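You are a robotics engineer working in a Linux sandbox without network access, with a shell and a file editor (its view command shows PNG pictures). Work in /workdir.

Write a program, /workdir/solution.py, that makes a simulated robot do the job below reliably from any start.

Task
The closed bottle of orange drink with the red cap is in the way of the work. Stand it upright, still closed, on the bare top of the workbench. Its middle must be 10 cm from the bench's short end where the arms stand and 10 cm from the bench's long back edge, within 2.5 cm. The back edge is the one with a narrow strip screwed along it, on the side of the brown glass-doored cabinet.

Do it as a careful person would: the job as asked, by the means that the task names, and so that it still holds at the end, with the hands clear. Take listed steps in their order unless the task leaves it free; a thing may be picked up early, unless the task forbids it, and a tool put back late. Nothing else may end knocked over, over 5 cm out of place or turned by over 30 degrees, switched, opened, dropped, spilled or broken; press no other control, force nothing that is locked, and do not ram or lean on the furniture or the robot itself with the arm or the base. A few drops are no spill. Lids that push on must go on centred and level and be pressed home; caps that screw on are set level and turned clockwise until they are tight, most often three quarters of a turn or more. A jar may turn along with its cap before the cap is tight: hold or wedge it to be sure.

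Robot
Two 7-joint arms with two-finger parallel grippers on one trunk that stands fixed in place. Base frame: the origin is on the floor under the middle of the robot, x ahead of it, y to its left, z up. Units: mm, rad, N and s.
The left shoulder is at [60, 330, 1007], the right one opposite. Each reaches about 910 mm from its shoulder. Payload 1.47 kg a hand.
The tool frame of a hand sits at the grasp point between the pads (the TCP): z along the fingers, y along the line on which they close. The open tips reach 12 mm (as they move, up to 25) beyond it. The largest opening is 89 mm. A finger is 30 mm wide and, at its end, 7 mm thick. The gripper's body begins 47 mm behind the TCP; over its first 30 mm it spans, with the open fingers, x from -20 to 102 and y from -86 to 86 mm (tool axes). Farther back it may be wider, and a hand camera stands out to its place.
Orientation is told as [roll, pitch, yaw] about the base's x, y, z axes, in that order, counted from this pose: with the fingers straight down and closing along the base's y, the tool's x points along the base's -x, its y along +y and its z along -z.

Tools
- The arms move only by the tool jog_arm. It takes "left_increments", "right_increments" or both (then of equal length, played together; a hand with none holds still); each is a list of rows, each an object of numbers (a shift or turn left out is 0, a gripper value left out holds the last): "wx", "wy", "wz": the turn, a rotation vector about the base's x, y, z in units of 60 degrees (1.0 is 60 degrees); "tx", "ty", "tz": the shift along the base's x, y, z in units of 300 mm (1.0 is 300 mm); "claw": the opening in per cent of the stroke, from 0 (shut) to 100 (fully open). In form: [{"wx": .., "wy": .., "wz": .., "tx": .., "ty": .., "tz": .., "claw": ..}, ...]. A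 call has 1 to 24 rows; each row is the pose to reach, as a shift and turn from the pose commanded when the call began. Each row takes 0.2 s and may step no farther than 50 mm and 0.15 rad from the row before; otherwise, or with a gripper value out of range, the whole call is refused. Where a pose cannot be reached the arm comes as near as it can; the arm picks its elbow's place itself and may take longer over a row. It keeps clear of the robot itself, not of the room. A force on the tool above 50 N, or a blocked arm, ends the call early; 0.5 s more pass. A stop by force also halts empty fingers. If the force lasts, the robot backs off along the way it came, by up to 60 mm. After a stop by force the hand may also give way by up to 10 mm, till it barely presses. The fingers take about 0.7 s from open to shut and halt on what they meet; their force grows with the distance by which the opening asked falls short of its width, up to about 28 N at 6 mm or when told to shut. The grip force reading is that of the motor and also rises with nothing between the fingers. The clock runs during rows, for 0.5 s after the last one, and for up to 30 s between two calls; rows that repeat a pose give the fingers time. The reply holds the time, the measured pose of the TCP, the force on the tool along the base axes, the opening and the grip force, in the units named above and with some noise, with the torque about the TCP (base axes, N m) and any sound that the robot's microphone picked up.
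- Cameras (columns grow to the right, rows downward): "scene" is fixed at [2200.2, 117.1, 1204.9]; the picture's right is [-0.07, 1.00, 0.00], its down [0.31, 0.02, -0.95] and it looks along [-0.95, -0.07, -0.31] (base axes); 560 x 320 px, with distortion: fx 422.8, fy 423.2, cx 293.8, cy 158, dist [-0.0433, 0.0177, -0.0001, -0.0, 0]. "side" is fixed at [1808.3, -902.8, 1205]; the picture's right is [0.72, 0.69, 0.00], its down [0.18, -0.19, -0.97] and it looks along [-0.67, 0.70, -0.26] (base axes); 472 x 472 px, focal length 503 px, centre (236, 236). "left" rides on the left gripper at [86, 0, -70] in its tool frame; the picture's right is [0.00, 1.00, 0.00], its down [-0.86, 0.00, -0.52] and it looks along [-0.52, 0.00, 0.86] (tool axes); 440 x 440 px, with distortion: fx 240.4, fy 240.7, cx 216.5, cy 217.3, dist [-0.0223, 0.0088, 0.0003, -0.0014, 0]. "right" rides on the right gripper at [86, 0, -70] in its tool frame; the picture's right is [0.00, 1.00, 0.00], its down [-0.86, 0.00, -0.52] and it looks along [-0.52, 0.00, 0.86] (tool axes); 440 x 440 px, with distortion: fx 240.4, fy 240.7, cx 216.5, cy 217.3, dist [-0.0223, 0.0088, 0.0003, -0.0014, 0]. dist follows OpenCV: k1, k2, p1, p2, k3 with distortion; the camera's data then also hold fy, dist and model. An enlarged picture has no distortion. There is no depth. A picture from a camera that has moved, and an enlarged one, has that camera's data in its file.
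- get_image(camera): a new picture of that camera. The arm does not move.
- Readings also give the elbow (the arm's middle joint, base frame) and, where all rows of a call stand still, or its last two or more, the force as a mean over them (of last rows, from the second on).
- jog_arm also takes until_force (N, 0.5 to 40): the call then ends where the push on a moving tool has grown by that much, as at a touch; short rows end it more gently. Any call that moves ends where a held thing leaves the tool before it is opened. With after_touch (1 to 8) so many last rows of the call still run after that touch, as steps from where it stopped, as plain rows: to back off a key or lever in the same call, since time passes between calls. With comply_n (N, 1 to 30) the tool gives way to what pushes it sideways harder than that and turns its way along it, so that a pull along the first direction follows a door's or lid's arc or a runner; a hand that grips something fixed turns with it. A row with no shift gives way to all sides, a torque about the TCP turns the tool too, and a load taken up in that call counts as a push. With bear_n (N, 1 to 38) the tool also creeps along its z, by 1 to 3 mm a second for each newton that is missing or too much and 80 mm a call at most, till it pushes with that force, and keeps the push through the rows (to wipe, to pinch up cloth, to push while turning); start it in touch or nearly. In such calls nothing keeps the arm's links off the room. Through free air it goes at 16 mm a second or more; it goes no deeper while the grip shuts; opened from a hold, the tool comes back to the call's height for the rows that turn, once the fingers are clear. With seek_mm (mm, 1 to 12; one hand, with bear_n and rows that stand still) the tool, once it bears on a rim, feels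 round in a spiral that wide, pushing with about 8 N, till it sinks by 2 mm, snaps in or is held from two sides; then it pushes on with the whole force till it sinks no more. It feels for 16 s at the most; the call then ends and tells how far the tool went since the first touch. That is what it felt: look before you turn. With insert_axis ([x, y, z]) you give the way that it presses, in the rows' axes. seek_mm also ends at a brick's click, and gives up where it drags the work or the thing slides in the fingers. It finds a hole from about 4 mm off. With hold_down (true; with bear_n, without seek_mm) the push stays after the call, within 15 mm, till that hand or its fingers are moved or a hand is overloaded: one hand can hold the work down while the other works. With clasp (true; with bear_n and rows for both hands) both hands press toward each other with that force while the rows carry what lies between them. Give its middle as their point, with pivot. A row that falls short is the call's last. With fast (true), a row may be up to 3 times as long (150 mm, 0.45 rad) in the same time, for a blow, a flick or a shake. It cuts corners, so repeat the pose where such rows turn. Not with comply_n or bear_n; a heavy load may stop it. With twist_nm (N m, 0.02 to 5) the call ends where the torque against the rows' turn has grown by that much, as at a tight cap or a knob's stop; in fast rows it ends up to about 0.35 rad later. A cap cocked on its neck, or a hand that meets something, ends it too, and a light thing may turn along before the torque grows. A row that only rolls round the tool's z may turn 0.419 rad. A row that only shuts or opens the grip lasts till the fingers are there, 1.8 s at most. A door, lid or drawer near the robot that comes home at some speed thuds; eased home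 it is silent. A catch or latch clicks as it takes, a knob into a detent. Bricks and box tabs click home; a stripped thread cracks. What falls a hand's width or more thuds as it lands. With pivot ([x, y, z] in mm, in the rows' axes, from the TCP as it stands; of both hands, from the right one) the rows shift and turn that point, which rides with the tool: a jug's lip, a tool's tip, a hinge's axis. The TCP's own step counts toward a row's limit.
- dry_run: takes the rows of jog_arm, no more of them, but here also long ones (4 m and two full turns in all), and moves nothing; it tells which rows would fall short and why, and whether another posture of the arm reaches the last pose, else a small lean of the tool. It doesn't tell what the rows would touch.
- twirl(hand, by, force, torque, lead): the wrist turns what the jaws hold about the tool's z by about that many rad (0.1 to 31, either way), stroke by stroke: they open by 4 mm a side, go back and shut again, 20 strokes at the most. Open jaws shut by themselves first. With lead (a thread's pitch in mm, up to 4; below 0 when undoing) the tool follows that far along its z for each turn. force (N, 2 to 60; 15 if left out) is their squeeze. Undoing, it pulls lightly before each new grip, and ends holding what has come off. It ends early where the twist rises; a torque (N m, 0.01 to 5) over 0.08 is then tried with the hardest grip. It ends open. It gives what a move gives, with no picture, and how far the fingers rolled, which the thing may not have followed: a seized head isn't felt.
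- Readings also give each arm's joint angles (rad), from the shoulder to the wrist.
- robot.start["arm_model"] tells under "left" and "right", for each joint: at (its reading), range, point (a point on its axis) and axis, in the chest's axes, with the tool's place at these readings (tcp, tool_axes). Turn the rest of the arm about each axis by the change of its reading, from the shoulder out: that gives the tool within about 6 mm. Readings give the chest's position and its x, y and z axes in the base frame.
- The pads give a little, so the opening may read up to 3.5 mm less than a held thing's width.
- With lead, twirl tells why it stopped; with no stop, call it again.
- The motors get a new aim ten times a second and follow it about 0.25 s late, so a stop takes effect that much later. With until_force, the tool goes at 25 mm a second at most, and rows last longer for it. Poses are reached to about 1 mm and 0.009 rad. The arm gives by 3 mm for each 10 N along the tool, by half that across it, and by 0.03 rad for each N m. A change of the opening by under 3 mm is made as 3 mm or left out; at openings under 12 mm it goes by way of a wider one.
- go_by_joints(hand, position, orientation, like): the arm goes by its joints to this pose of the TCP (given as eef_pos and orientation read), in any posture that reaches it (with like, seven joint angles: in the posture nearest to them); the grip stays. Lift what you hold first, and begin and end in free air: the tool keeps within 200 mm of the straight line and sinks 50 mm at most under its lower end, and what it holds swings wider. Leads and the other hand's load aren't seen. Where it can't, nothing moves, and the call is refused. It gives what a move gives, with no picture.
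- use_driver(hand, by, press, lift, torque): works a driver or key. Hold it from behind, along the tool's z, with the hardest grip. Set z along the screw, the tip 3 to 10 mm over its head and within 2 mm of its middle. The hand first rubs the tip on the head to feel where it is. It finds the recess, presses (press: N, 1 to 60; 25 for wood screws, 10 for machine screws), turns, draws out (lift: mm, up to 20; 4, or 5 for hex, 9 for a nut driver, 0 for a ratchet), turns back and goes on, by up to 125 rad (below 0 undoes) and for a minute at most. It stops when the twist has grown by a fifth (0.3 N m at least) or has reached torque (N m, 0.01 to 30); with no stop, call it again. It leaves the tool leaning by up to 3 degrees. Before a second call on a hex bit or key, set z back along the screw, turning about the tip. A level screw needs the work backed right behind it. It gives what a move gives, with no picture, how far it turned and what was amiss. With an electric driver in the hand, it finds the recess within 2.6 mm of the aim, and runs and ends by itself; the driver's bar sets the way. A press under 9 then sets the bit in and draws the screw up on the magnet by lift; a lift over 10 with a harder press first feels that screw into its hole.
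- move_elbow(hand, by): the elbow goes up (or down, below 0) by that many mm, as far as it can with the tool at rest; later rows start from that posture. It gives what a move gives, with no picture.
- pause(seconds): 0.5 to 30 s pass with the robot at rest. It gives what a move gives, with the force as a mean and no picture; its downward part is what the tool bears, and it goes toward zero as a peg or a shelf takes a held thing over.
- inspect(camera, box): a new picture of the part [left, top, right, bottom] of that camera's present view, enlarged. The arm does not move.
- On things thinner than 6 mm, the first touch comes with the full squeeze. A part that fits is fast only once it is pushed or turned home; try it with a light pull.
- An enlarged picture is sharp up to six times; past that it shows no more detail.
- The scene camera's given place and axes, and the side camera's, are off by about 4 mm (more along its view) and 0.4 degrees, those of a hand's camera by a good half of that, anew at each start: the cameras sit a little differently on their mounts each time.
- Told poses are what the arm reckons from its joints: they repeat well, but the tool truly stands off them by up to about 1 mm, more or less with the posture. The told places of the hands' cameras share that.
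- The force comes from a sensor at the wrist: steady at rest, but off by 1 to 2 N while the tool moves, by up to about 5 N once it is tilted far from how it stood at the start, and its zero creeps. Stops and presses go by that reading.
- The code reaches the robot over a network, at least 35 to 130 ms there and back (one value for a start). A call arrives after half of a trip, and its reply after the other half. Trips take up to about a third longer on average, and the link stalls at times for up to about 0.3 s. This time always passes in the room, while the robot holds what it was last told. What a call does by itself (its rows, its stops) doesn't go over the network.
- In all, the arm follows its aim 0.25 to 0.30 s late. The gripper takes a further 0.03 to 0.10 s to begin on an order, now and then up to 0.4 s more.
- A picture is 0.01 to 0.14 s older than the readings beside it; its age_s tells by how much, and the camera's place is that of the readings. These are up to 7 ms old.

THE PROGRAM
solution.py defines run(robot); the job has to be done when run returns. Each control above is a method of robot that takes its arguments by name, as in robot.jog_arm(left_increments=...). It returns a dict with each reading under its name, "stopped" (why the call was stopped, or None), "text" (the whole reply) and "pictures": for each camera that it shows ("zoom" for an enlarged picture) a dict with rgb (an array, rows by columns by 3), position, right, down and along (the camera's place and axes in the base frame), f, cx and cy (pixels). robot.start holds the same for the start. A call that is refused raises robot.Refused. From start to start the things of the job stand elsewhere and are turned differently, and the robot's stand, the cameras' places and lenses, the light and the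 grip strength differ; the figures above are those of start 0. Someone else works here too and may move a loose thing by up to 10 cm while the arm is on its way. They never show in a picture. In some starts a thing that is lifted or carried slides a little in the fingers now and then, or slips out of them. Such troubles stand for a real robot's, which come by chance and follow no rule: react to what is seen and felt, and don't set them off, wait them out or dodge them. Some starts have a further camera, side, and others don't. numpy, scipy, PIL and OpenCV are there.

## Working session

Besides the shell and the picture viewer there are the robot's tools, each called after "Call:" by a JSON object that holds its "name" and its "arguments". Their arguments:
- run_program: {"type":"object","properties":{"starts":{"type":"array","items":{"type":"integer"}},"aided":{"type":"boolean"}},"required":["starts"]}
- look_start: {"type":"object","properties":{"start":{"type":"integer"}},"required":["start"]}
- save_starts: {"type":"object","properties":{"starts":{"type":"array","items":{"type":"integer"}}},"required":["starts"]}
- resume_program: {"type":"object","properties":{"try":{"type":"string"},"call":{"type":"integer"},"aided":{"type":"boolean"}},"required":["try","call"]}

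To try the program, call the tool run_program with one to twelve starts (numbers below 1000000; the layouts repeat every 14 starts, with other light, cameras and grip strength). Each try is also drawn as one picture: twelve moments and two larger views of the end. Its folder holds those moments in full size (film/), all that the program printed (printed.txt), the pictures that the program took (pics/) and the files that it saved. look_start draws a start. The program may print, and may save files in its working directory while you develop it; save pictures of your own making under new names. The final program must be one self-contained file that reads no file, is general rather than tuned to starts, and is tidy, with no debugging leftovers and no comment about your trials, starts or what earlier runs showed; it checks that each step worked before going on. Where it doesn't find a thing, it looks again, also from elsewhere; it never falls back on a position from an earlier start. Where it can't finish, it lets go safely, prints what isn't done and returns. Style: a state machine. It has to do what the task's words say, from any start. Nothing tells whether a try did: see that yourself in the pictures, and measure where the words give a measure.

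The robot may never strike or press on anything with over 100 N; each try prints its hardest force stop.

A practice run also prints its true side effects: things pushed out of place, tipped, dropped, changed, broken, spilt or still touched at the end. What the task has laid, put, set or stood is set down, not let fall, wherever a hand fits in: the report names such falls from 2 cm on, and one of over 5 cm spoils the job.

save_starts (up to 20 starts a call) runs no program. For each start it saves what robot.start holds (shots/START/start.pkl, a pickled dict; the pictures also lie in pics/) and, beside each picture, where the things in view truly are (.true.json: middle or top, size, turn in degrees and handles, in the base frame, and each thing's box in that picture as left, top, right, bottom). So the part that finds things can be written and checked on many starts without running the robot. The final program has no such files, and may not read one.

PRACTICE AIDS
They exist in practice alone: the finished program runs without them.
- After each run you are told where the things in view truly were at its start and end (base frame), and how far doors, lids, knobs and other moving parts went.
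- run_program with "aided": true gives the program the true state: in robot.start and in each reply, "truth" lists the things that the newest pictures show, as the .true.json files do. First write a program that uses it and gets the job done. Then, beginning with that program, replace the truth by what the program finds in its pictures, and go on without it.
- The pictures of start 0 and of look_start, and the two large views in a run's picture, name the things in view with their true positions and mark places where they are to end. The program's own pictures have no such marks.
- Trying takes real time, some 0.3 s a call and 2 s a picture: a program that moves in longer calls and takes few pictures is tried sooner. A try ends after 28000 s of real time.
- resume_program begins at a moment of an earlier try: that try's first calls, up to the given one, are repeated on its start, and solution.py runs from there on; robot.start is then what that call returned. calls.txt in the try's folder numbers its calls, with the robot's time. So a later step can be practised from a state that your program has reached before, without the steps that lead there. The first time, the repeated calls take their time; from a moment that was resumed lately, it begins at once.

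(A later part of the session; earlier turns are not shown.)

```bash
cd /workdir && cat build.sh && wc -l parts/* && cat parts/a_head.py parts/c_arm.py
```

```text
cd /workdir; cat parts/a_head.py parts/b_vision.py parts/c_arm.py parts/d_job.py $* > solution.py; python -c "import ast;ast.parse(open('solution.py').read())"; wc -l solution.py
  120 parts/a_head.py
  201 parts/b_vision.py
  256 parts/c_arm.py
  350 parts/d_job.py
  927 total
"""Stand the bottle of orange drink on the workbench, 10 cm from its near end and its back edge.

The program is a state machine (class Job). It finds the bench's corner and the bottle in its
pictures, takes the bottle from the side, carries it low, sets it down by touch and checks it.

Lengths are in mm and angles in rad, in the robot's base frame unless said otherwise.
A hand pose is (x, y, z, heading, pitch): the fingers point along the heading and `pitch` below
level, they close along a level line, and the hand's camera is on top.
"""
from itertools import product

import cv2
import numpy as np
from scipy.ndimage import maximum_filter
from scipy.optimize import least_squares
from scipy.spatial.transform import Rotation

DEG = np.pi / 180
UP = np.array([0.0, 0.0, 1.0])

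# The furniture. Bench coordinates are (distance from the back edge, distance from the near end).
BENCH_HEIGHT = 720.0
BENCH_WIDTH = 780.0
STRIP_WIDTH = 52
PANEL_THICKNESS = 18.0      # a loose panel covers part of the top
TOOL_HEIGHT = 75.0          # of the highest tool on the bench
CABINET_CORNER = (-80.0, 460.0)
GOAL = (100.0, 100.0)
GOAL_TOLERANCE = 12.0       # half of what the job allows

# The bottle.
BOTTLE_HEIGHT = 192.0
BOTTLE_RADIUS = 29.0
CAP_RADIUS = 17.0
CAP_HEIGHT = 19.6           # with the red ring under it
CAP_RIMS = ((16.2, 0.0), (17.1, 1.7), (16.8, CAP_HEIGHT))       # radius, depth under the top

# Handling.
GRIP_HEIGHT = 108.0         # over the bottle's foot: above its middle of mass, below its shoulder
GRIP_PITCH = 15 * DEG
GRIP_OPENING = (25.0, 60.0)     # what the fingers read while they have the bottle
APPROACH = (140.0, 95.0, 50.0, 4.0)     # the hand stops and looks this far short of the bottle's axis
CARRY_HEIGHT = BENCH_HEIGHT + PANEL_THICKNESS + 20      # of the bottle's foot
CARRY_LEG = 100.0
FREE_HEIGHT = BENCH_HEIGHT + PANEL_THICKNESS + BOTTLE_HEIGHT + 12   # nothing on the bench is higher
LOOK_HEIGHT = FREE_HEIGHT + 85
REACH = 900.0
CAMERA_PLACE = np.array([86.0, 0.0, -70.0])     # in the tool frame
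CAMERA_AXES = np.array([[0, 1, 0], [-0.86, 0, -0.52], [-0.52, 0, 0.86]])

MOST_TROUBLES = 8
MOST_ATTEMPTS = 8


class Trouble(Exception):
    """A step did not go as it should."""


def wrap(angle):
    return (angle + np.pi) % (2 * np.pi) - np.pi


def unit(vector):
    return vector / np.linalg.norm(vector, axis=-1, keepdims=True)


def level(heading):
    """The level unit vector(s) with this heading."""
    return np.stack([np.cos(heading), np.sin(heading), np.zeros_like(heading)], axis=-1)


def heading_of(vector):
    return np.arctan2(vector[..., 1], vector[..., 0])


def tool_axes(heading, pitch):
    """The tool's x, y and z axes as columns; takes numbers or arrays."""
    ahead, pitch = level(heading), np.asarray(pitch)[..., None]
    x = np.sin(pitch) * ahead + np.cos(pitch) * UP
    z = np.cos(pitch) * ahead - np.sin(pitch) * UP
    return np.stack([x, np.cross(z, x), z], axis=-1)


class Bench:
    """The corner between the back edge and the near end, and the near end's direction."""

    def __init__(self, corner, yaw):
        self.corner, self.yaw = np.asarray(corner, float), yaw
        self.axes = np.array([[np.cos(yaw), np.sin(yaw)], [-np.sin(yaw), np.cos(yaw)]])

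    def point(self, x, y, height=0.0):
        """Bench coordinates to the base frame."""
        flat = np.stack(np.broadcast_arrays(x, y), axis=-1) @ self.axes + self.corner
        return np.concatenate([flat, np.full_like(flat[..., :1], BENCH_HEIGHT + height)], axis=-1)

    def coordinates(self, points):
        return (points[..., :2] - self.corner) @ self.axes.T

    def is_near(self, other, distance, angle):
        return np.linalg.norm(self.corner - other.corner) < distance and abs(wrap(self.yaw - other.yaw)) < angle

    def holds(self, point, margin):
        """Whether a point is over the bench, or less than `margin` beside it."""
        x, y = self.coordinates(point)
        return -margin < x < BENCH_WIDTH + margin and -margin < y


class Bottle:
    """The middle of the cap's top, and the direction from the foot to it."""

    def __init__(self, top, axis=UP):
        self.top, self.axis = top, axis

    def point(self, height):
        """The point(s) of the axis at this distance from the foot."""
        return self.top + np.multiply.outer(np.subtract(height, BOTTLE_HEIGHT), self.axis)

    @property
    def upright(self):
        return self.axis[2] > 0.7


# ---------------------------------------------------------------------------------------- the arms

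class Arm:
    """One arm: its readings, a model of its joints and links, and its moves."""

    FINGERS_DOWN = np.diag([-1.0, 1.0, -1.0])       # the tool axes at orientation [0, 0, 0]
    # Balls that cover the hand (tool frame) and, with the links', the whole arm.
    HAND_BALLS = np.array([[0, 0, -120], [0, 52, -50], [0, -52, -50], [0, 48, 0], [0, -48, 0],
                           [95, 0, -80], [-42, 0, -90]], float)
    RADII = np.array([80, 80, 65, 65, 60, 55, 55, 38, 38, 20, 20, 32, 24], float)
    LINKS = 6

    def __init__(self, robot, name):
        self.robot, self.name, self.readings = robot, name, dict(robot.start)
        self.side = 1 if name == "left" else -1
        model = robot.start["arm_model"][name]
        chest, chest_axes = np.array(robot.start["chest position"]), np.array(robot.start["chest axes"])
        self.model_joints = np.array(model["at"])
        self.lowest, self.highest = np.array(model["range"]).T
        self.model_points = np.array(model["point"]) @ chest_axes + chest
        self.model_axes = np.array(model["axis"]) @ chest_axes
        self.model_tcp = np.array(model["tcp"]) @ chest_axes + chest
        self.model_tool = (np.array(model["tool_axes"]) @ chest_axes).T
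        self.shoulder = self.model_points[0]

    # Readings

    def reading(self, name):
        return np.array(self.readings[f"{self.name}_{name}"], float)

    @property
    def joints(self):
        return self.reading("joint angles")

    @property
    def axes(self):
        return Rotation.from_euler("xyz", self.reading("orientation")).as_matrix() @ self.FINGERS_DOWN

    @property
    def pose(self):
        x, y, z = self.axes.T
        return np.r_[self.reading("eef_pos"), np.arctan2(y[0], -y[1]), np.arctan2(-z[2], x[2])]

    @property
    def has_bottle(self):
        return GRIP_OPENING[0] < self.reading("opening") < GRIP_OPENING[1]

    def look(self):
        self.call("get_image", camera=self.name)
        return View(self.readings["pictures"][self.name], on_hand=True)

    def weigh(self):
        """The upward force on the tool, at rest."""
        self.call("pause", seconds=0.5)
        return self.reading("mean force")[2]

    # The model; its methods work on many postures (rows of joint angles) at once

    def chain(self, joints):
        """The joints' points and axes, the TCP and the tool axes."""
        turn, shift = np.tile(np.eye(3), (len(joints), 1, 1)), np.zeros((len(joints), 3))
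        points, axes = [], []
        for point, axis, angle in zip(self.model_points, self.model_axes, (joints - self.model_joints).T):
            points.append(turn @ point + shift)
            axes.append(turn @ axis)
            turn = turn @ Rotation.from_rotvec(np.outer(angle, axis)).as_matrix()
            shift = points[-1] - turn @ point
        return np.stack(points, 1), np.stack(axes, 1), turn @ self.model_tcp + shift, turn @ self.model_tool

    def solve(self, poses, joints, rounds):
        """Reach the poses by the least joint motion, as the arm does. Gives the postures and their
        ease: 1 or more is comfortable, 0 or less is out of reach, stretched or at a joint's limit."""
        wanted = tool_axes(poses[:, 3], poses[:, 4])
        for _ in range(rounds):
            points, axes, tcp, tool = self.chain(joints)
            miss = np.c_[(poses[:, :3] - tcp) / 300, Rotation.from_matrix(wanted @ tool.mT).as_rotvec()]
            jacobian = np.concatenate([np.cross(axes, tcp[:, None] - points) / 300, axes], axis=2).mT
            square = jacobian @ jacobian.mT
            change = (jacobian.mT @ np.linalg.solve(square + 1e-3 * np.eye(6), miss[..., None]))[..., 0]
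            change /= np.maximum(1, np.abs(change).max(axis=1, keepdims=True) / 0.4)
            joints = np.clip(joints + change, self.lowest, self.highest)
        to_limit = np.minimum(joints - self.lowest, self.highest - joints).min(axis=1)
        mobility = np.sqrt(np.abs(np.linalg.eigvalsh(square)[:, 0]))
        ease = np.minimum.reduce([(to_limit - 0.08) / 0.35, (joints[:, 3] - 0.5) / 0.5, (mobility - 0.03) / 0.15])
        return joints, np.where(np.abs(miss).max(axis=1) < 0.01, ease, -1.0)

    def postures(self, poses):
        """Several postures for each pose: the pose's index, the joint angles and their ease."""
        seeds = np.array([[-0.6 * swing, 0.2, swing, 1.9, wrist, 0.6, -wrist]
                          for swing, wrist in product((-0.8, 0.0, 0.8), (-2.0, 0.0, 2.0))])
        index = np.repeat(np.arange(len(poses)), len(seeds))
        joints = np.tile(seeds, (len(poses), 1))
        joints[:, 0] += heading_of(poses[index, :3] - self.shoulder) * self.model_axes[0, 2]
        return (index, *self.solve(poses[index], joints, 30))

    def balls(self, joints):
        points, _, tcp, tool = self.chain(joints)
        elbow, wrist = points[:, 3], points[:, 4]
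        links = [(self.shoulder + elbow) / 2, elbow, (2 * elbow + wrist) / 3, (elbow + 2 * wrist) / 3,
                 wrist, points[:, 6]]
        return np.concatenate([np.stack(links, 1), tcp[:, None] + self.HAND_BALLS @ tool.mT], axis=1)

    # Moves

    def call(self, control, **arguments):
        try:
            reply = getattr(self.robot, control)(**arguments)
        except self.robot.Refused as refusal:
            raise Trouble(f"{control} was refused: {refusal}") from refusal
        self.readings.update(reply)
        return reply.get("stopped")

    def jog(self, pose, step, **options):
        """Go straight toward a pose in rows of `step` mm. Gives the reason for a stop, or None."""
        while True:
            here, axes = self.pose, self.axes
            change = pose - here
            change[3] = wrap(change[3])
            count = int(max(np.linalg.norm(change[:3]) / step, np.abs(change[3:]).sum() / 0.1)) + 1
            rows = []
            for share in np.arange(1, min(count, 24) + 1) / count:
                turn = Rotation.from_matrix(tool_axes(*(here + share * change)[3:]) @ axes.T).as_rotvec()
                values = np.r_[share * change[:3] / 300, turn / (60 * DEG)]
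                rows.append(dict(zip(("tx", "ty", "tz", "wx", "wy", "wz"), values.tolist())))
            stopped = self.call("jog_arm", **{f"{self.name}_increments": rows}, **options)
            if stopped or count <= 24:
                return stopped
            if np.linalg.norm(self.pose[:3] - here[:3] - change[:3] * 24 / count) > 10:
                return "it fell short"

    def is_at(self, pose, distance=2.0, angle=DEG):
        miss = pose - self.pose
        return np.linalg.norm(miss[:3]) < distance and np.abs(wrap(miss[3:])).max() < angle

    def move(self, pose, step=30.0):
        """Go straight to a pose and check that the hand got there."""
        stopped = None if self.is_at(pose) else self.jog(pose, step)
        if stopped or not self.is_at(pose, 6, 3 * DEG):
            raise Trouble(f"the {self.name} hand did not get to its place: {stopped or 'it fell short'}")

    def swing(self, joints):
        """Go to a posture by the joints, in short legs so that the arm keeps to the way checked."""
        legs = int(np.abs(joints - self.joints).max() / 1.3) + 1
        way = np.linspace(self.joints, joints, legs + 1)[1:]
        for via, tcp, tool in zip(way, *self.chain(way)[2:]):
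            orientation = Rotation.from_matrix(tool @ self.FINGERS_DOWN).as_euler("xyz")
            stopped = self.call("go_by_joints", hand=self.name, position=tcp.tolist(),
                                orientation=orientation.tolist(), like=via.tolist())
            if stopped or np.abs(self.joints - via).max() > 0.4:
                raise Trouble(f"the {self.name} arm did not get to its posture: {stopped or 'it chose another'}")

    def set_claw(self, per_cent):
        self.call("jog_arm", **{f"{self.name}_increments": [{"claw": per_cent}]})


class Planner:
    """Chooses postures and ways that keep the arms in reach and clear of the room and each other."""

    def __init__(self, arms):
        self.arms, self.bench = arms, None

    def other(self, arm):
        return next(each for each in self.arms if each is not arm)

    def clearance(self, arm, joints, floor, hand_floor):
        """The least gap of each posture to the robot itself, the cabinet and two heights:
        `floor` for the links and `hand_floor` for the hand."""
        balls = arm.balls(joints)
        other = self.other(arm)
        to_other = np.linalg.norm(balls[:, :, None] - other.balls(other.joints[None]), axis=-1) - Arm.RADII
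        to_mast = np.linalg.norm(balls[..., :2] - (-90, 0), axis=-1) - 30
        gaps = [to_other.min(axis=-1), to_mast,
                balls[..., 2] - np.where(np.arange(len(Arm.RADII)) < Arm.LINKS, floor, hand_floor)]
        for each in self.arms:
            offset = balls - each.shoulder
            offset[..., 2] = np.maximum(offset[..., 2], 0)
            to_column = np.linalg.norm(offset, axis=-1) - 65
            if each is arm:
                to_column[:, :3] = np.inf
            gaps.append(to_column)
        if self.bench is not None:
            outside = (self.bench.coordinates(balls) - CABINET_CORNER) * (1, -1)
            gaps.append(np.linalg.norm(np.maximum(outside, 0), axis=-1))
        return (np.minimum.reduce(gaps) - Arm.RADII).min(axis=1)

    def way_is_free(self, arm, start, end):
        """Whether the arm can swing between two postures above everything on the bench."""
        gaps = self.clearance(arm, np.linspace(start, end, 30), FREE_HEIGHT, FREE_HEIGHT)
        return gaps.min() >= min(10, gaps[0] - 3, gaps[-1] - 3)

    def home(self, arm):
        """A pose in front of the arm's own shoulder, out of the other arm's way."""
        return np.array([350, 330 * arm.side, 1130, 0, 75 * DEG])

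    def route(self, arm, joints):
        """The postures to pass on the way to this one, or None."""
        ends = arm.chain(np.array([arm.joints, joints]))[2]
        stops = np.array([self.home(arm)] + [np.r_[end[:2], 1130, heading_of(end - arm.shoulder), pitch]
                                             for end, pitch in product(ends, (30 * DEG, 70 * DEG))])
        _, vias, ease = arm.postures(stops)
        vias = vias[(ease > 0) & (self.clearance(arm, vias, FREE_HEIGHT, FREE_HEIGHT) > 10)]
        detours = np.abs(vias - arm.joints).sum(axis=1) + np.abs(vias - joints).sum(axis=1)
        for route in [[joints]] + [[via, joints] for via in vias[np.argsort(detours)]]:
            if all(self.way_is_free(arm, *leg) for leg in zip([arm.joints] + route, route)):
                return route
        return None

    def travel(self, arm, ways, merits=0.0):
        """Swing the arm to the beginning of the best of these ways (each a row of poses), in a posture
        from which it can follow that way to its end. Gives the way's index, or None if none will do."""
        ways = np.asarray(ways)
        index, first, ease = arm.postures(ways[:, 0])
        ease = np.minimum(ease, self.clearance(arm, first, FREE_HEIGHT, FREE_HEIGHT) / 40)
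        effort = 0.05 * np.abs(first - arm.joints).sum(axis=1)
        joints = first
        for poses in ways[index, 1:].swapaxes(0, 1):
            before, (joints, ease_here) = joints, arm.solve(poses, joints, 5)
            gaps = self.clearance(arm, joints, BENCH_HEIGHT + TOOL_HEIGHT, 0)
            ease = np.minimum.reduce([ease, ease_here, gaps / 40])
            effort += 0.03 * np.abs(joints - before).sum(axis=1)
        worth = np.minimum(ease, 1) - effort + np.broadcast_to(merits, len(ways))[index]
        for best in [k for k in np.argsort(-worth) if ease[k] > 0.1][:12]:
            route = self.route(arm, first[best])
            if route is not None:
                for posture in route:
                    arm.swing(posture)
                return index[best]
        return None

    def park(self, arm):
        """Bring the arm out of the other's way, unless it is there."""
        home = self.home(arm)
        if np.linalg.norm(arm.pose[:3] - home[:3]) > 20 and self.travel(arm, [[home]]) is None:
            raise Trouble(f"the {arm.name} arm has no free way home")

    def look_at(self, points, places):
        """A picture of as many of these points as can be, from one of these places, or None."""
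        middle = points.mean(axis=0)
        for arm in sorted(self.arms, key=lambda arm: np.linalg.norm(middle - arm.shoulder)):
            poses, merits = [], []
            for place, turn, pitch in product(places, range(-90, 91, 30), range(25, 106, 20)):
                angles = heading_of(place - arm.shoulder) + turn * DEG, pitch * DEG
                axes = tool_axes(*angles)
                x, y, z = ((points - place) @ axes @ CAMERA_AXES.T).T
                x, y = (x, y) / np.maximum(z, 1)
                seen = (np.abs(x) < 0.85) & (y > -0.85) & clear_of_fingers(x, y)
                if np.linalg.norm(place - arm.shoulder) < REACH and seen.mean() > 0.5:
                    poses.append([np.r_[place - axes @ CAMERA_PLACE, angles]])
                    merits.append(3 * seen.mean() - np.linalg.norm(place - middle) / 400)
            if poses:
                self.park(self.other(arm))
                if self.travel(arm, poses, merits) is not None:
                    return arm.look()
        return None
```

```bash
cd /workdir && cat parts/d_job.py
```

```text
# ----------------------------------------------------------------------------------------- the job
#
# A station is a pose of the bottle: (x, y, z, heading, lean). The point is on its axis at GRIP_HEIGHT,
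# the heading is the hand's, and the bottle leans that way: by 0 if it stands, by 90 degrees if it lies.

def station_of(bottle, heading):
    return np.r_[bottle.point(GRIP_HEIGHT), heading, np.arctan2(bottle.axis @ level(heading), bottle.axis[2])]


def bottle_at(station):
    axis = tool_axes(*station[3:])[:, 0]
    return Bottle(station[:3] + (BOTTLE_HEIGHT - GRIP_HEIGHT) * axis, axis)


def station_over(spot, height, heading, lean=0.0):
    """The station over a spot at which the bottle's lowest point has this height."""
    return np.r_[spot[:2], height + GRIP_HEIGHT * np.cos(lean) + BOTTLE_RADIUS * np.sin(lean), heading, lean]


class Hold:
    """How the hand is placed to the bottle: its offset in the station's axes, and its added pitch."""

    def __init__(self, offset, pitch=GRIP_PITCH):
        self.offset, self.pitch = np.array(offset, float), pitch

    @classmethod
    def short_by(cls, distance):
        """The open hand on its way to or from the bottle."""
        return cls([(distance - APPROACH[-1]) * np.tan(GRIP_PITCH), 0, -distance])

    @classmethod
    def between(cls, pose, bottle):
        """The shut hand, which has the bottle midway between its fingers."""
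        station = station_of(bottle, pose[3])
        return cls((pose[:3] - station[:3]) @ tool_axes(*station[3:]) * (1, 0, 1), pose[4] - station[4])

    def pose(self, station):
        return station + np.r_[tool_axes(*station[3:]) @ self.offset, 0, self.pitch]

    def station(self, pose):
        return pose - np.r_[tool_axes(pose[3], pose[4] - self.pitch) @ self.offset, 0, self.pitch]


def lookout(station):
    """The pose high in front of the bottle from which the hand comes down, and to which it goes back."""
    pose = Hold.short_by(APPROACH[0]).pose(station)
    pose[2] = LOOK_HEIGHT
    return pose


def carrying_stations(first, heading, spot, last_heading):
    """The bottle is lifted, stood up with the given heading if it lies, and taken to over the spot."""
    stations = [station_over(first, CARRY_HEIGHT, *first[3:])]
    turn = wrap(heading - first[3])
    if first[4] > 45 * DEG:
        stations += [station_over(first, CARRY_HEIGHT, first[3] + turn * min(share, 1), first[4] * min(1.5 - share, 1))
                     for share in np.linspace(0, 1.5, 7)[1:]]
    last = station_over(spot, CARRY_HEIGHT, stations[-1][3] + wrap(last_heading - stations[-1][3]))
    legs = max(int(np.linalg.norm(last[:2] - first[:2]) / CARRY_LEG) + 1, 3)
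    return stations + list(np.linspace(stations[-1], last, legs + 1)[1:])


class Job:
    """The state machine. Each state is a method that gives the next state (None at the end) or raises
    Trouble, which leads to `recover`."""

    def __init__(self, robot):
        self.robot = robot
        self.arms = [Arm(robot, "left"), Arm(robot, "right")]
        self.planner = Planner(self.arms)
        pictures = robot.start["pictures"]
        self.fixed_cameras = [name for name in pictures if name not in ("left", "right")]
        self.views = [View(picture, name not in self.fixed_cameras) for name, picture in pictures.items()]
        self.views_are_fresh = True
        self.sweeps = [10 * DEG, 45 * DEG, -25 * DEG]       # outward headings for the surveys to come
        self.bench = self.bottle = None
        self.arm = self.hold = None         # the arm at work, and its hold while it has the bottle
        self.spot = None                    # where the bottle is being taken
        self.headings = None                # of the hand, as it takes the bottle up and sets it down
        self.troubles = self.attempts = 0
        self.last_trouble = None

    def run(self):
        state = self.survey
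        while state is not None:
            print(f"state: {state.__name__}")
            try:
                state = state()
            except Trouble as trouble:
                print(f"trouble: {trouble}")
                self.troubles, self.last_trouble = self.troubles + 1, trouble
                state = self.recover if self.troubles < MOST_TROUBLES else self.give_up

    # Finding things

    def survey(self):
        """Each hand looks down and ahead from high in front of its shoulder."""
        if not self.sweeps:
            self.last_trouble = "the bench's corner was not found"
            return self.give_up
        sweep = self.sweeps.pop(0)
        for arm in sorted(self.arms, key=lambda arm: arm.side * arm.pose[1]):
            arm.move(np.maximum(arm.pose, [-np.inf, -np.inf, 1080, -np.inf, -np.inf]), step=45)
            down = np.array([390, 220 * arm.side, 1130, sweep * arm.side, 85 * DEG])
            ahead = down + [80, 0, 0, 0, -45 * DEG]
            if self.planner.travel(arm, [[down, ahead]]) is not None:
                self.views.append(arm.look())
                arm.move(ahead)
                self.views.append(arm.look())
        return self.find_corner

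    def find_corner(self):
        """Measure the bench's corner from above it, until two pictures from different places agree."""
        for rough in find_benches(self.views)[:2]:
            self.planner.bench = rough
            edges = np.r_[rough.point(np.linspace(-30, 300, 12), -30), rough.point(-30, np.linspace(-30, 400, 12))]
            places = [rough.point(*place) for place in product((70, 170, 270), (70, 170, 270), (340, 400))]
            found = []
            for _ in range(3):
                view = self.planner.look_at(edges, places)
                if view is None:
                    break
                self.views.append(view)
                places = [place for place in places if np.linalg.norm((place - view.position)[:2]) > 120]
                bench = measure_corner(view, rough)
                for other in found if bench else []:
                    if bench.is_near(other, 10, 1.5 * DEG):
                        self.bench = Bench((bench.corner + other.corner) / 2, (bench.yaw + other.yaw) / 2)
                        self.planner.bench = self.bench
                        return self.find_bottle
                found += [bench] if bench else []
        return self.survey

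    def find_bottle(self):
        """Look for the bottle in the pictures at hand, and then over each part of the bench in reach."""
        targets = [self.bench.point(x, y) for x, y in ((550, 200), (200, 200), (550, 550), (200, 550))]
        if self.bottle is not None:
            targets.insert(0, np.r_[self.bottle.point(GRIP_HEIGHT)[:2], BENCH_HEIGHT])
        views = self.views if self.views_are_fresh else [self.arm.look()] + self.fixed_views()
        self.views_are_fresh = False
        while (bottle := find_bottle(views, self.bench)) is None:
            if not targets:
                raise Trouble("the bottle was not found")
            target = targets.pop(0)
            area = target + [(x, y, 80) for x, y in product((-150, 0, 150), repeat=2)]
            places = target + [(x, y, 450) for x, y in product((-400, -200, 0), (-200, 0, 200))]
            view = self.planner.look_at(area, places)
            views = [view] + self.fixed_views() if view else []
        self.bottle = bottle
        return self.plan

    # Moving the bottle

    def plan(self):
        """Choose an arm and a way, and bring the hand to its beginning. If no arm reaches both the
        bottle and the goal, the bottle first goes to a bare spot nearer to the goal."""
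        self.attempts += 1
        if self.attempts > MOST_ATTEMPTS:
            self.last_trouble = self.last_trouble or "the bottle did not stay in its place"
            return self.give_up
        grip, goal = self.bottle.point(GRIP_HEIGHT), self.bench.point(*GOAL)
        distance = np.linalg.norm((grip - goal)[:2])
        between = [spot for spot in self.bare_spots(goal) if np.linalg.norm(spot - goal) < distance - 80]
        for spot in [goal] + between[::4]:
            def stretch(arm):
                return max(np.linalg.norm(point - arm.shoulder) for point in (grip, spot + GRIP_HEIGHT * UP))

            for arm in sorted((arm for arm in self.arms if stretch(arm) < REACH), key=stretch):
                self.planner.park(self.planner.other(arm))
                turns = np.arange(-90, 91, 15) * DEG
                headings = list(product(heading_of(grip - arm.shoulder) + turns,
                                        heading_of(spot - arm.shoulder) + turns))
                self.arm, self.spot = arm, spot
                best = self.planner.travel(arm, [self.way(*pair) for pair in headings])
                if best is not None:
                    self.headings = headings[best]
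                    return self.approach
        raise Trouble("no arm can take the bottle toward its place")

    def approach(self):
        """Bring the open hand round the bottle in short steps, looking before each."""
        if self.arm.reading("opening") < 85:
            self.arm.set_claw(100)
        planned = self.bottle
        for distance in APPROACH:
            self.look_at_bottle()
            if np.linalg.norm((self.bottle.top - planned.top)[:2]) > 35:
                print("the bottle is not where it was")
                self.withdraw()
                return self.plan
            self.arm.move(Hold.short_by(distance).pose(self.first_station(self.headings[0])), step=25)
        return self.grasp

    def grasp(self):
        self.look_at_bottle()
        if np.linalg.norm(self.bottle.point(GRIP_HEIGHT) - self.arm.pose[:3]) > 15:
            raise Trouble("the bottle is not between the fingers")
        self.arm.set_claw(0)
        if not self.arm.has_bottle:
            raise Trouble("the fingers did not shut on the bottle")
        self.bottle = measure_bottle(self.arm.look(), self.bottle, 20) or self.bottle
        self.hold = Hold.between(self.arm.pose, self.bottle)
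        return self.carry

    def carry(self):
        """Take the bottle low over the bench, so that it would not fall far."""
        first = self.hold.station(self.arm.pose)
        for station in carrying_stations(first, self.headings[0], self.spot, self.headings[1]):
            self.bring_to(station)
        return self.set_down

    def set_down(self):
        """Lower the upright bottle until the bench bears it."""
        heading = self.arm.pose[3]
        for _ in range(4):
            self.bring_to(station_over(self.spot, CARRY_HEIGHT, heading))
            self.lower(station_over(self.spot, BENCH_HEIGHT - 15, heading))
            self.check_hold()
            station = self.hold.station(self.arm.pose)
            if np.linalg.norm(station[:2] - self.spot[:2]) < 6 and abs(station[4]) < 3 * DEG:
                return self.release
        raise Trouble("the bottle keeps tilting in the fingers")

    def release(self):
        self.let_go()
        return self.verify

    def verify(self):
        """With the hand clear, check that the bottle stands upright on the bare top, in its place."""
        self.look_at_bottle()
        place = self.bench.coordinates(self.bottle.top)
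        height = self.bottle.point(0)[2] - BENCH_HEIGHT
        if not self.bottle.upright or np.linalg.norm(place - GOAL) > GOAL_TOLERANCE:
            return self.plan
        if abs(height) > 0.75 * PANEL_THICKNESS:
            raise Trouble(f"the bottle stands {height:.0f} mm over the bench's top")
        print(f"done: the bottle stands {place[0]:.0f} mm from the back edge and {place[1]:.0f} mm from the near end")
        return None

    # When something went wrong

    def recover(self):
        """Get the hand free, with the bottle on the bench, and take up the job from there."""
        self.make_safe()
        return self.survey if self.bench is None else self.find_bottle

    def give_up(self):
        try:
            self.make_safe()
        except Trouble as trouble:
            print(f"trouble: {trouble}")
        print(f"not done: the bottle has not been stood in its place ({self.last_trouble})")
        return None

    def make_safe(self):
        if self.hold is not None and self.arm.has_bottle:
            station = self.hold.station(self.arm.pose)
            spot = next(iter(self.bare_spots(station)), station)
            if np.linalg.norm((spot[:2] - station[:2])) < 120:
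                self.arm.jog(self.hold.pose(station_over(spot, CARRY_HEIGHT, *station[3:])), step=15)
                station = self.hold.station(self.arm.pose)
            self.lower(station_over(station, BENCH_HEIGHT - 15, *station[3:]))
        if self.arm is not None:
            self.let_go()

    # Parts of the states

    def fixed_views(self):
        return [View(self.robot.get_image(camera=name)["pictures"][name], on_hand=False)
                for name in self.fixed_cameras]

    def bare_spots(self, point):
        """The spots on the bench where the bottle could stand, the nearest to this point first."""
        spots = [self.bench.point(x, y) for x, y in product(range(100, 700, 40), range(70, 600, 40))]
        spots = [spot for spot in spots if is_bare(self.views, spot)]
        return sorted(spots, key=lambda spot: np.linalg.norm(spot[:2] - point[:2]))

    def first_station(self, heading):
        """A standing bottle can be taken with any heading, a lying one only with its own."""
        return station_of(self.bottle, heading if self.bottle.upright else heading_of(self.bottle.axis))

    def way(self, heading, last_heading):
        """All poses of the hand for taking the bottle to its spot with these headings."""
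        first = self.first_station(heading)
        stations = carrying_stations(first, heading, self.spot, last_heading)
        last = station_over(self.spot, BENCH_HEIGHT, stations[-1][3])
        near, far = Hold.short_by(APPROACH[-1]), Hold.short_by(APPROACH[0])
        return [lookout(first), far.pose(first), *map(near.pose, [first, *stations, last]), far.pose(last), lookout(last)]

    def look_at_bottle(self):
        """Update the place of the free bottle from the hand's camera."""
        view = self.arm.look()
        bottle = measure_bottle(view, self.bottle, 150, hinge=None if self.bottle.upright else UP)
        if bottle is None or abs(bottle.top[2] - self.bottle.top[2]) > 35:
            raise Trouble("the bottle is not in view")
        self.bottle = bottle

    def check_hold(self):
        """Check that the hand still has the bottle, and update the hold. Gives whether it has changed."""
        view, pose = self.arm.look(), self.arm.pose
        self.bottle = bottle_at(self.hold.station(pose))
        if not self.arm.has_bottle:
            raise Trouble("the bottle has left the fingers")
        self.bottle = measure_bottle(view, self.bottle, 70, hinge=self.arm.axes[:, 1]) or self.bottle
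        hold = Hold.between(pose, self.bottle)
        if np.linalg.norm(hold.offset - self.hold.offset) < 4 and abs(hold.pitch - self.hold.pitch) < 3 * DEG:
            return False
        print("the bottle has slid in the fingers")
        self.hold = hold
        return True

    def bring_to(self, station):
        """Bring the held bottle to a station, making up for what it slides in the fingers."""
        for _ in range(4):
            self.arm.move(self.hold.pose(station), step=20)
            if not self.check_hold():
                return

    def lower(self, station):
        """Go down toward a station until the bottle touches, and on until its weight is off the hand."""
        hanging = self.arm.weigh()
        if not self.arm.jog(self.hold.pose(station), step=4, until_force=3.0):
            raise Trouble("the bottle has touched nothing")
        for _ in range(4):
            if self.arm.weigh() > hanging + 2.5:
                return
            self.arm.jog(self.arm.pose - [0, 0, 1.2, 0, 0], step=1)

    def let_go(self):
        self.hold = None
        self.arm.set_claw(100)
        if self.arm.reading("opening") < 80:
            raise Trouble("the fingers did not open")
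        self.withdraw()

    def withdraw(self):
        """Draw the hand back along its fingers until it is clear of the bottle, then up."""
        pose, fingers = self.arm.pose, self.arm.axes[:, 2]
        if pose[2] < LOOK_HEIGHT - 10:
            gap = (self.bottle.point(GRIP_HEIGHT) - pose[:3]) @ fingers
            pose[:3] -= np.clip(APPROACH[0] - gap, 0, APPROACH[0]) * fingers
            self.arm.move(pose, step=20)
            pose[2] = LOOK_HEIGHT
            self.arm.move(pose)


def run(robot):
    Job(robot).run()
```

```bash
cd /workdir && cat parts/b_vision.py
```

```text
# ------------------------------------------------------------------------------------ the pictures

class View:
    """A picture, its camera, and how much each pixel looks like wood, floor, cap and drink."""

    def __init__(self, picture, on_hand):
        self.on_hand = on_hand
        self.position = np.array(picture["position"], float)
        self.axes = np.array([picture["right"], picture["down"], picture["along"]], float)
        self.focal = np.array([picture["f"], picture.get("fy", picture["f"])], float)
        self.centre = np.array([picture["cx"], picture["cy"]], float) - 0.25
        self.lens = np.array(picture.get("dist", np.zeros(5)), float)
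        self.rgb = cv2.GaussianBlur(np.asarray(picture["rgb"], np.float32), (0, 0), 0.8)
        self.size = np.array(self.rgb.shape[1::-1])
        red, green, blue = np.moveaxis(self.rgb, -1, 0)
        self.warmth = (red - blue) / np.maximum(red + blue, 100)
        excess = red - green - 2.5 * np.maximum(green - blue, 0)
        self.redness = excess / np.maximum(red, 60)
        self.red = np.uint8((self.redness > 0.3) & (excess > 0.5 * maximum_filter(excess, 5)))
        self.juice = (green - blue - 0.5 * np.abs(red - green)) / np.maximum(red, 60)

    def project(self, points):
        """The pixels of these points, and whether they are in view."""
        local = (points - self.position) @ self.axes.T
        x, y = np.moveaxis(np.clip(local[..., :2] / np.maximum(local[..., 2:], 1), -2, 2), -1, 0)
        k1, k2, p1, p2, k3 = self.lens
        r2 = x * x + y * y
        scale = 1 + r2 * (k1 + r2 * (k2 + r2 * k3)) + 2 * (p1 * y + p2 * x)
        pixels = self.centre + self.focal * np.stack([x * scale + p2 * r2, y * scale + p1 * r2], axis=-1)
        seen = (local[..., 2] > 1) & (pixels >= 0).all(axis=-1) & (pixels <= self.size - 1).all(axis=-1)
        return pixels, seen & (clear_of_fingers(x, y) if self.on_hand else True)

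    def sample(self, image, points):
        """The values of one of the view's images at a 2-D array of points; NaN where out of view."""
        pixels, seen = self.project(points)
        values = cv2.remap(image, pixels.astype(np.float32), None, cv2.INTER_LINEAR)
        values[~seen] = np.nan
        return values

    def rays(self, pixels):
        matrix = np.array([[self.focal[0], 0, self.centre[0]], [0, self.focal[1], self.centre[1]], [0, 0, 1]])
        flat = cv2.undistortPoints(np.array(pixels, float).reshape(-1, 1, 2), matrix, self.lens).reshape(-1, 2)
        return unit(np.c_[flat, np.ones(len(flat))] @ self.axes)


def clear_of_fingers(x, y):
    """Whether a hand camera sees past its own open gripper in this direction (right/along, down/along)."""
    return (y < 0.66) & ((y < 0.1) | (np.abs(x) < 0.3))


def mean_seen(values, axis, least=1):
    """The mean of the values that are not NaN; it shrinks toward 0 where they are fewer than `least`."""
    return np.nansum(values, axis=axis) / np.maximum(np.isfinite(values).sum(axis=axis), least)


def find_benches(views):
    """Rough places of the bench, the likeliest first.

    The pictures are laid onto the plane of the bench's top. There the bench is a rectangle that is
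    wooden in all of them, and no picture may show the blue floor in it."""
    cell = 10
    xs, ys = np.arange(-200, 1700, cell), np.arange(-1400, 1400, cell)
    plane = np.stack(np.broadcast_arrays(xs[None, :], ys[:, None], BENCH_HEIGHT), axis=-1)
    warmth = np.array([view.sample(view.warmth, plane) for view in views])
    surveyed = np.isfinite(warmth[[view.on_hand for view in views]]).any(axis=0)
    floor = np.nan_to_num(np.clip(-warmth / 0.1 - 1, 0, 1)).max(axis=0)
    wood = mean_seen(np.clip(warmth / 0.05, 0, 1), axis=0) * (1 - floor)
    top = np.float32(np.where(surveyed, 1.5 * wood - 0.5, -0.5 * floor) - 0.5 * floor)
    too_far = np.hypot(plane[..., 0], np.maximum(np.abs(plane[..., 1]) - 330, 0)) > 1100

    offsets = np.stack(np.meshgrid(*[np.arange(-1200, 1201, cell)] * 2), axis=-1)
    found = []
    for yaw in np.arange(-180, 180, 2.5) * DEG:
        x, y = np.moveaxis(Bench((0, 0), yaw).coordinates(offsets), -1, 0)
        depth = np.where(y < 900, np.minimum.reduce([x, y, BENCH_WIDTH - x]), -np.inf)
        rim = np.clip(depth / cell, -1, 1) * (np.abs(depth) < 50) * np.where(np.hypot(x, y) < 350, 2, 1)
        score = cv2.filter2D(top, -1, np.float32(rim), borderType=cv2.BORDER_CONSTANT)
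        score -= 2 * cv2.filter2D(floor, -1, np.float32(depth > 20), borderType=cv2.BORDER_CONSTANT)
        score[too_far] = -np.inf
        row, column = np.unravel_index(score.argmax(), score.shape)
        found.append((score.max(), Bench((xs[column], ys[row]), yaw)))
    benches = []
    for _, bench in sorted(found, key=lambda each: -each[0]):
        if not any(bench.is_near(other, 100, 15 * DEG) for other in benches):
            benches.append(bench)
    return benches[:3]


def measure_corner(view, rough):
    """The bench as a close picture shows it, or None where the picture does not show, near the rough
    place, the near end, the back edge and the seam of the strip along it."""
    across = np.arange(-70.0, 130)          # the lines tried, 1 mm apart
    near = np.abs(across) <= 60

    def steps(lines):
        """How sharply wood gives way to something else at each line."""
        inside, outside = np.roll(lines, -2, axis=0), np.roll(lines, 2, axis=0)
        change = np.linalg.norm(inside - outside, axis=-1) / (np.linalg.norm(inside, axis=-1) + 30)
        return mean_seen(np.minimum(change / 0.25, 1) * (inside[..., 0] > inside[..., 2]), axis=1, least=40)

    def seams(lines):
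        """How much each line is darker than the wood on both its sides."""
        grey = lines.sum(axis=-1) + 30
        sides = np.minimum(np.roll(grey, -4, axis=0), np.roll(grey, 4, axis=0))
        return mean_seen(np.clip((sides / grey - 1) / 0.08, 0, 1), axis=1, least=40)

    fits = []
    for turn in np.arange(-6, 6.1, 0.25) * DEG:
        bench = Bench(rough.corner, rough.yaw + turn)
        back = view.sample(view.rgb, bench.point(across[:, None], np.arange(20.0, 440, 3)))
        end = view.sample(view.rgb, bench.point(np.arange(20.0, 290, 3), across[:, None]))
        back_step, end_step = steps(back), steps(end)
        seam = np.roll(maximum_filter(seams(back), 5), -STRIP_WIDTH)
        x, y = np.argmax((back_step + seam) * near), np.argmax(end_step * near)
        fits.append(((back_step[x], seam[x], end_step[y]), Bench(bench.point(across[x], across[y])[:2], bench.yaw)))
    evidence, bench = max(fits, key=lambda fit: sum(fit[0]))
    return bench if min(evidence) > 0.45 else None


def red_patches(view):
    """The outline of each red patch, the direction to it, and its distance if it were the cap."""
    outlines, _ = cv2.findContours(view.red, cv2.RETR_EXTERNAL, cv2.CHAIN_APPROX_NONE)
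    for outline in sorted(outlines, key=len, reverse=True)[:12]:
        if len(outline) >= 8:
            rays = view.rays(outline)
            middle = unit(rays.mean(axis=0))
            spread = np.linalg.norm(rays - middle, axis=1).mean() + 0.5 / view.focal[0]
            yield outline[:, 0], middle, CAP_RADIUS / spread


def likeness(view, bottle):
    """How much the view shows this bottle, 0 to 1: a red cap, and orange that ends at its sides."""
    body = bottle.point(np.linspace(20, 125, 8))
    side = (BOTTLE_RADIUS + 16) * unit(np.cross(bottle.axis, body - view.position))
    middle, *sides = view.sample(view.juice, np.array([body, body + side, body - side]))
    contrast = np.clip((middle - np.fmax(*sides)) / 0.08, 0, 1) * (middle > 0.1)
    cap = view.sample(view.redness, bottle.point([[BOTTLE_HEIGHT - CAP_HEIGHT / 2]]))
    return mean_seen(contrast, axis=0, least=4) * (0.4 + 0.6 * (cap[0, 0] > 0.25))


def find_bottle(views, bench):
    """The bottle, standing or lying on the bench or the panel, or None."""
    guesses = []
    for view in (view for view in views if view.on_hand):
        for (_, ray, distance), support in product(red_patches(view), (0, PANEL_THICKNESS)):
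            for height, axes in ((BOTTLE_HEIGHT - CAP_HEIGHT / 2, [UP]),
                                 (BOTTLE_RADIUS, level(np.arange(0, 360, 6) * DEG))):
                reach = (BENCH_HEIGHT + support + height - view.position[2]) / ray[2]
                cap = view.position + reach * ray
                if 0.6 < reach / distance < 1.5 and bench.holds(cap, 200):
                    guesses += [Bottle(cap + axis * CAP_HEIGHT / 2, axis) for axis in axes]
    scores = [sum(likeness(view, guess) for view in views) for guess in guesses]
    return guesses[np.argmax(scores)] if max(scores, default=0) > 0.7 else None


def measure_bottle(view, expected, within, hinge=None):
    """The bottle from the outline of its cap in a close picture, or None if no cap is so near to the
    expected one. It may have turned about the direction `hinge`."""
    angles = np.linspace(0, 2 * np.pi, 90, endpoint=False)
    normals = np.c_[np.cos(angles), np.sin(angles)]

    def bottle(fit):
        turn = np.zeros(3) if hinge is None else hinge * fit[3] * DEG
        return Bottle(fit[:3], Rotation.from_rotvec(turn).apply(expected.axis))

    def misses(fit, outline):
        """How many pixels each point of the outline lies outside the cap's."""
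        axis = bottle(fit).axis
        first = unit(np.cross(axis, view.axes[2]))
        ring = normals @ [first, np.cross(axis, first)]
        rims = np.concatenate([fit[:3] + radius * ring - depth * axis for radius, depth in CAP_RIMS])
        return (outline @ normals.T - (view.project(rims)[0] @ normals.T).max(axis=0)).max(axis=1) + 0.65

    for outline, ray, distance in red_patches(view):
        fit = view.position + distance * ray + expected.axis * CAP_HEIGHT / 2
        outline = outline[((outline > 0) & (outline < view.size - 1)).all(axis=1)]
        if len(outline) < 35 or np.linalg.norm(fit - expected.top) > within + 0.4 * distance:
            continue
        fit = fit if hinge is None else np.r_[fit, 0]
        for loss in ("soft_l1", "cauchy"):
            fit = least_squares(misses, fit, args=(outline,), loss=loss, f_scale=0.7, max_nfev=40).x
        on_outline = np.abs(misses(fit, outline)) < 1 + 0.5 * view.focal[0] / distance
        if on_outline.mean() > 0.55 and np.linalg.norm(fit[:3] - expected.top) < within:
            return bottle(fit)
    return None


def is_bare(views, spot):
    """Whether a picture shows plain wood all round this spot, with no thing and no edge on it."""
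    rings = np.multiply.outer(np.linspace(5, 55, 11), level(np.arange(0, 360, 10) * DEG))
    disc = np.r_[spot[:2], BENCH_HEIGHT + PANEL_THICKNESS] + rings
    for view in views:
        colours = view.sample(view.rgb, disc).reshape(-1, 3)
        if view.on_hand and np.isfinite(colours).all():
            usual = np.median(colours, axis=0)
            oddness = np.linalg.norm(colours - usual, axis=1) / np.linalg.norm(usual)
            if usual[0] > 1.1 * usual[2] and np.percentile(oddness, 98) < 0.12:
                return True
    return False
```

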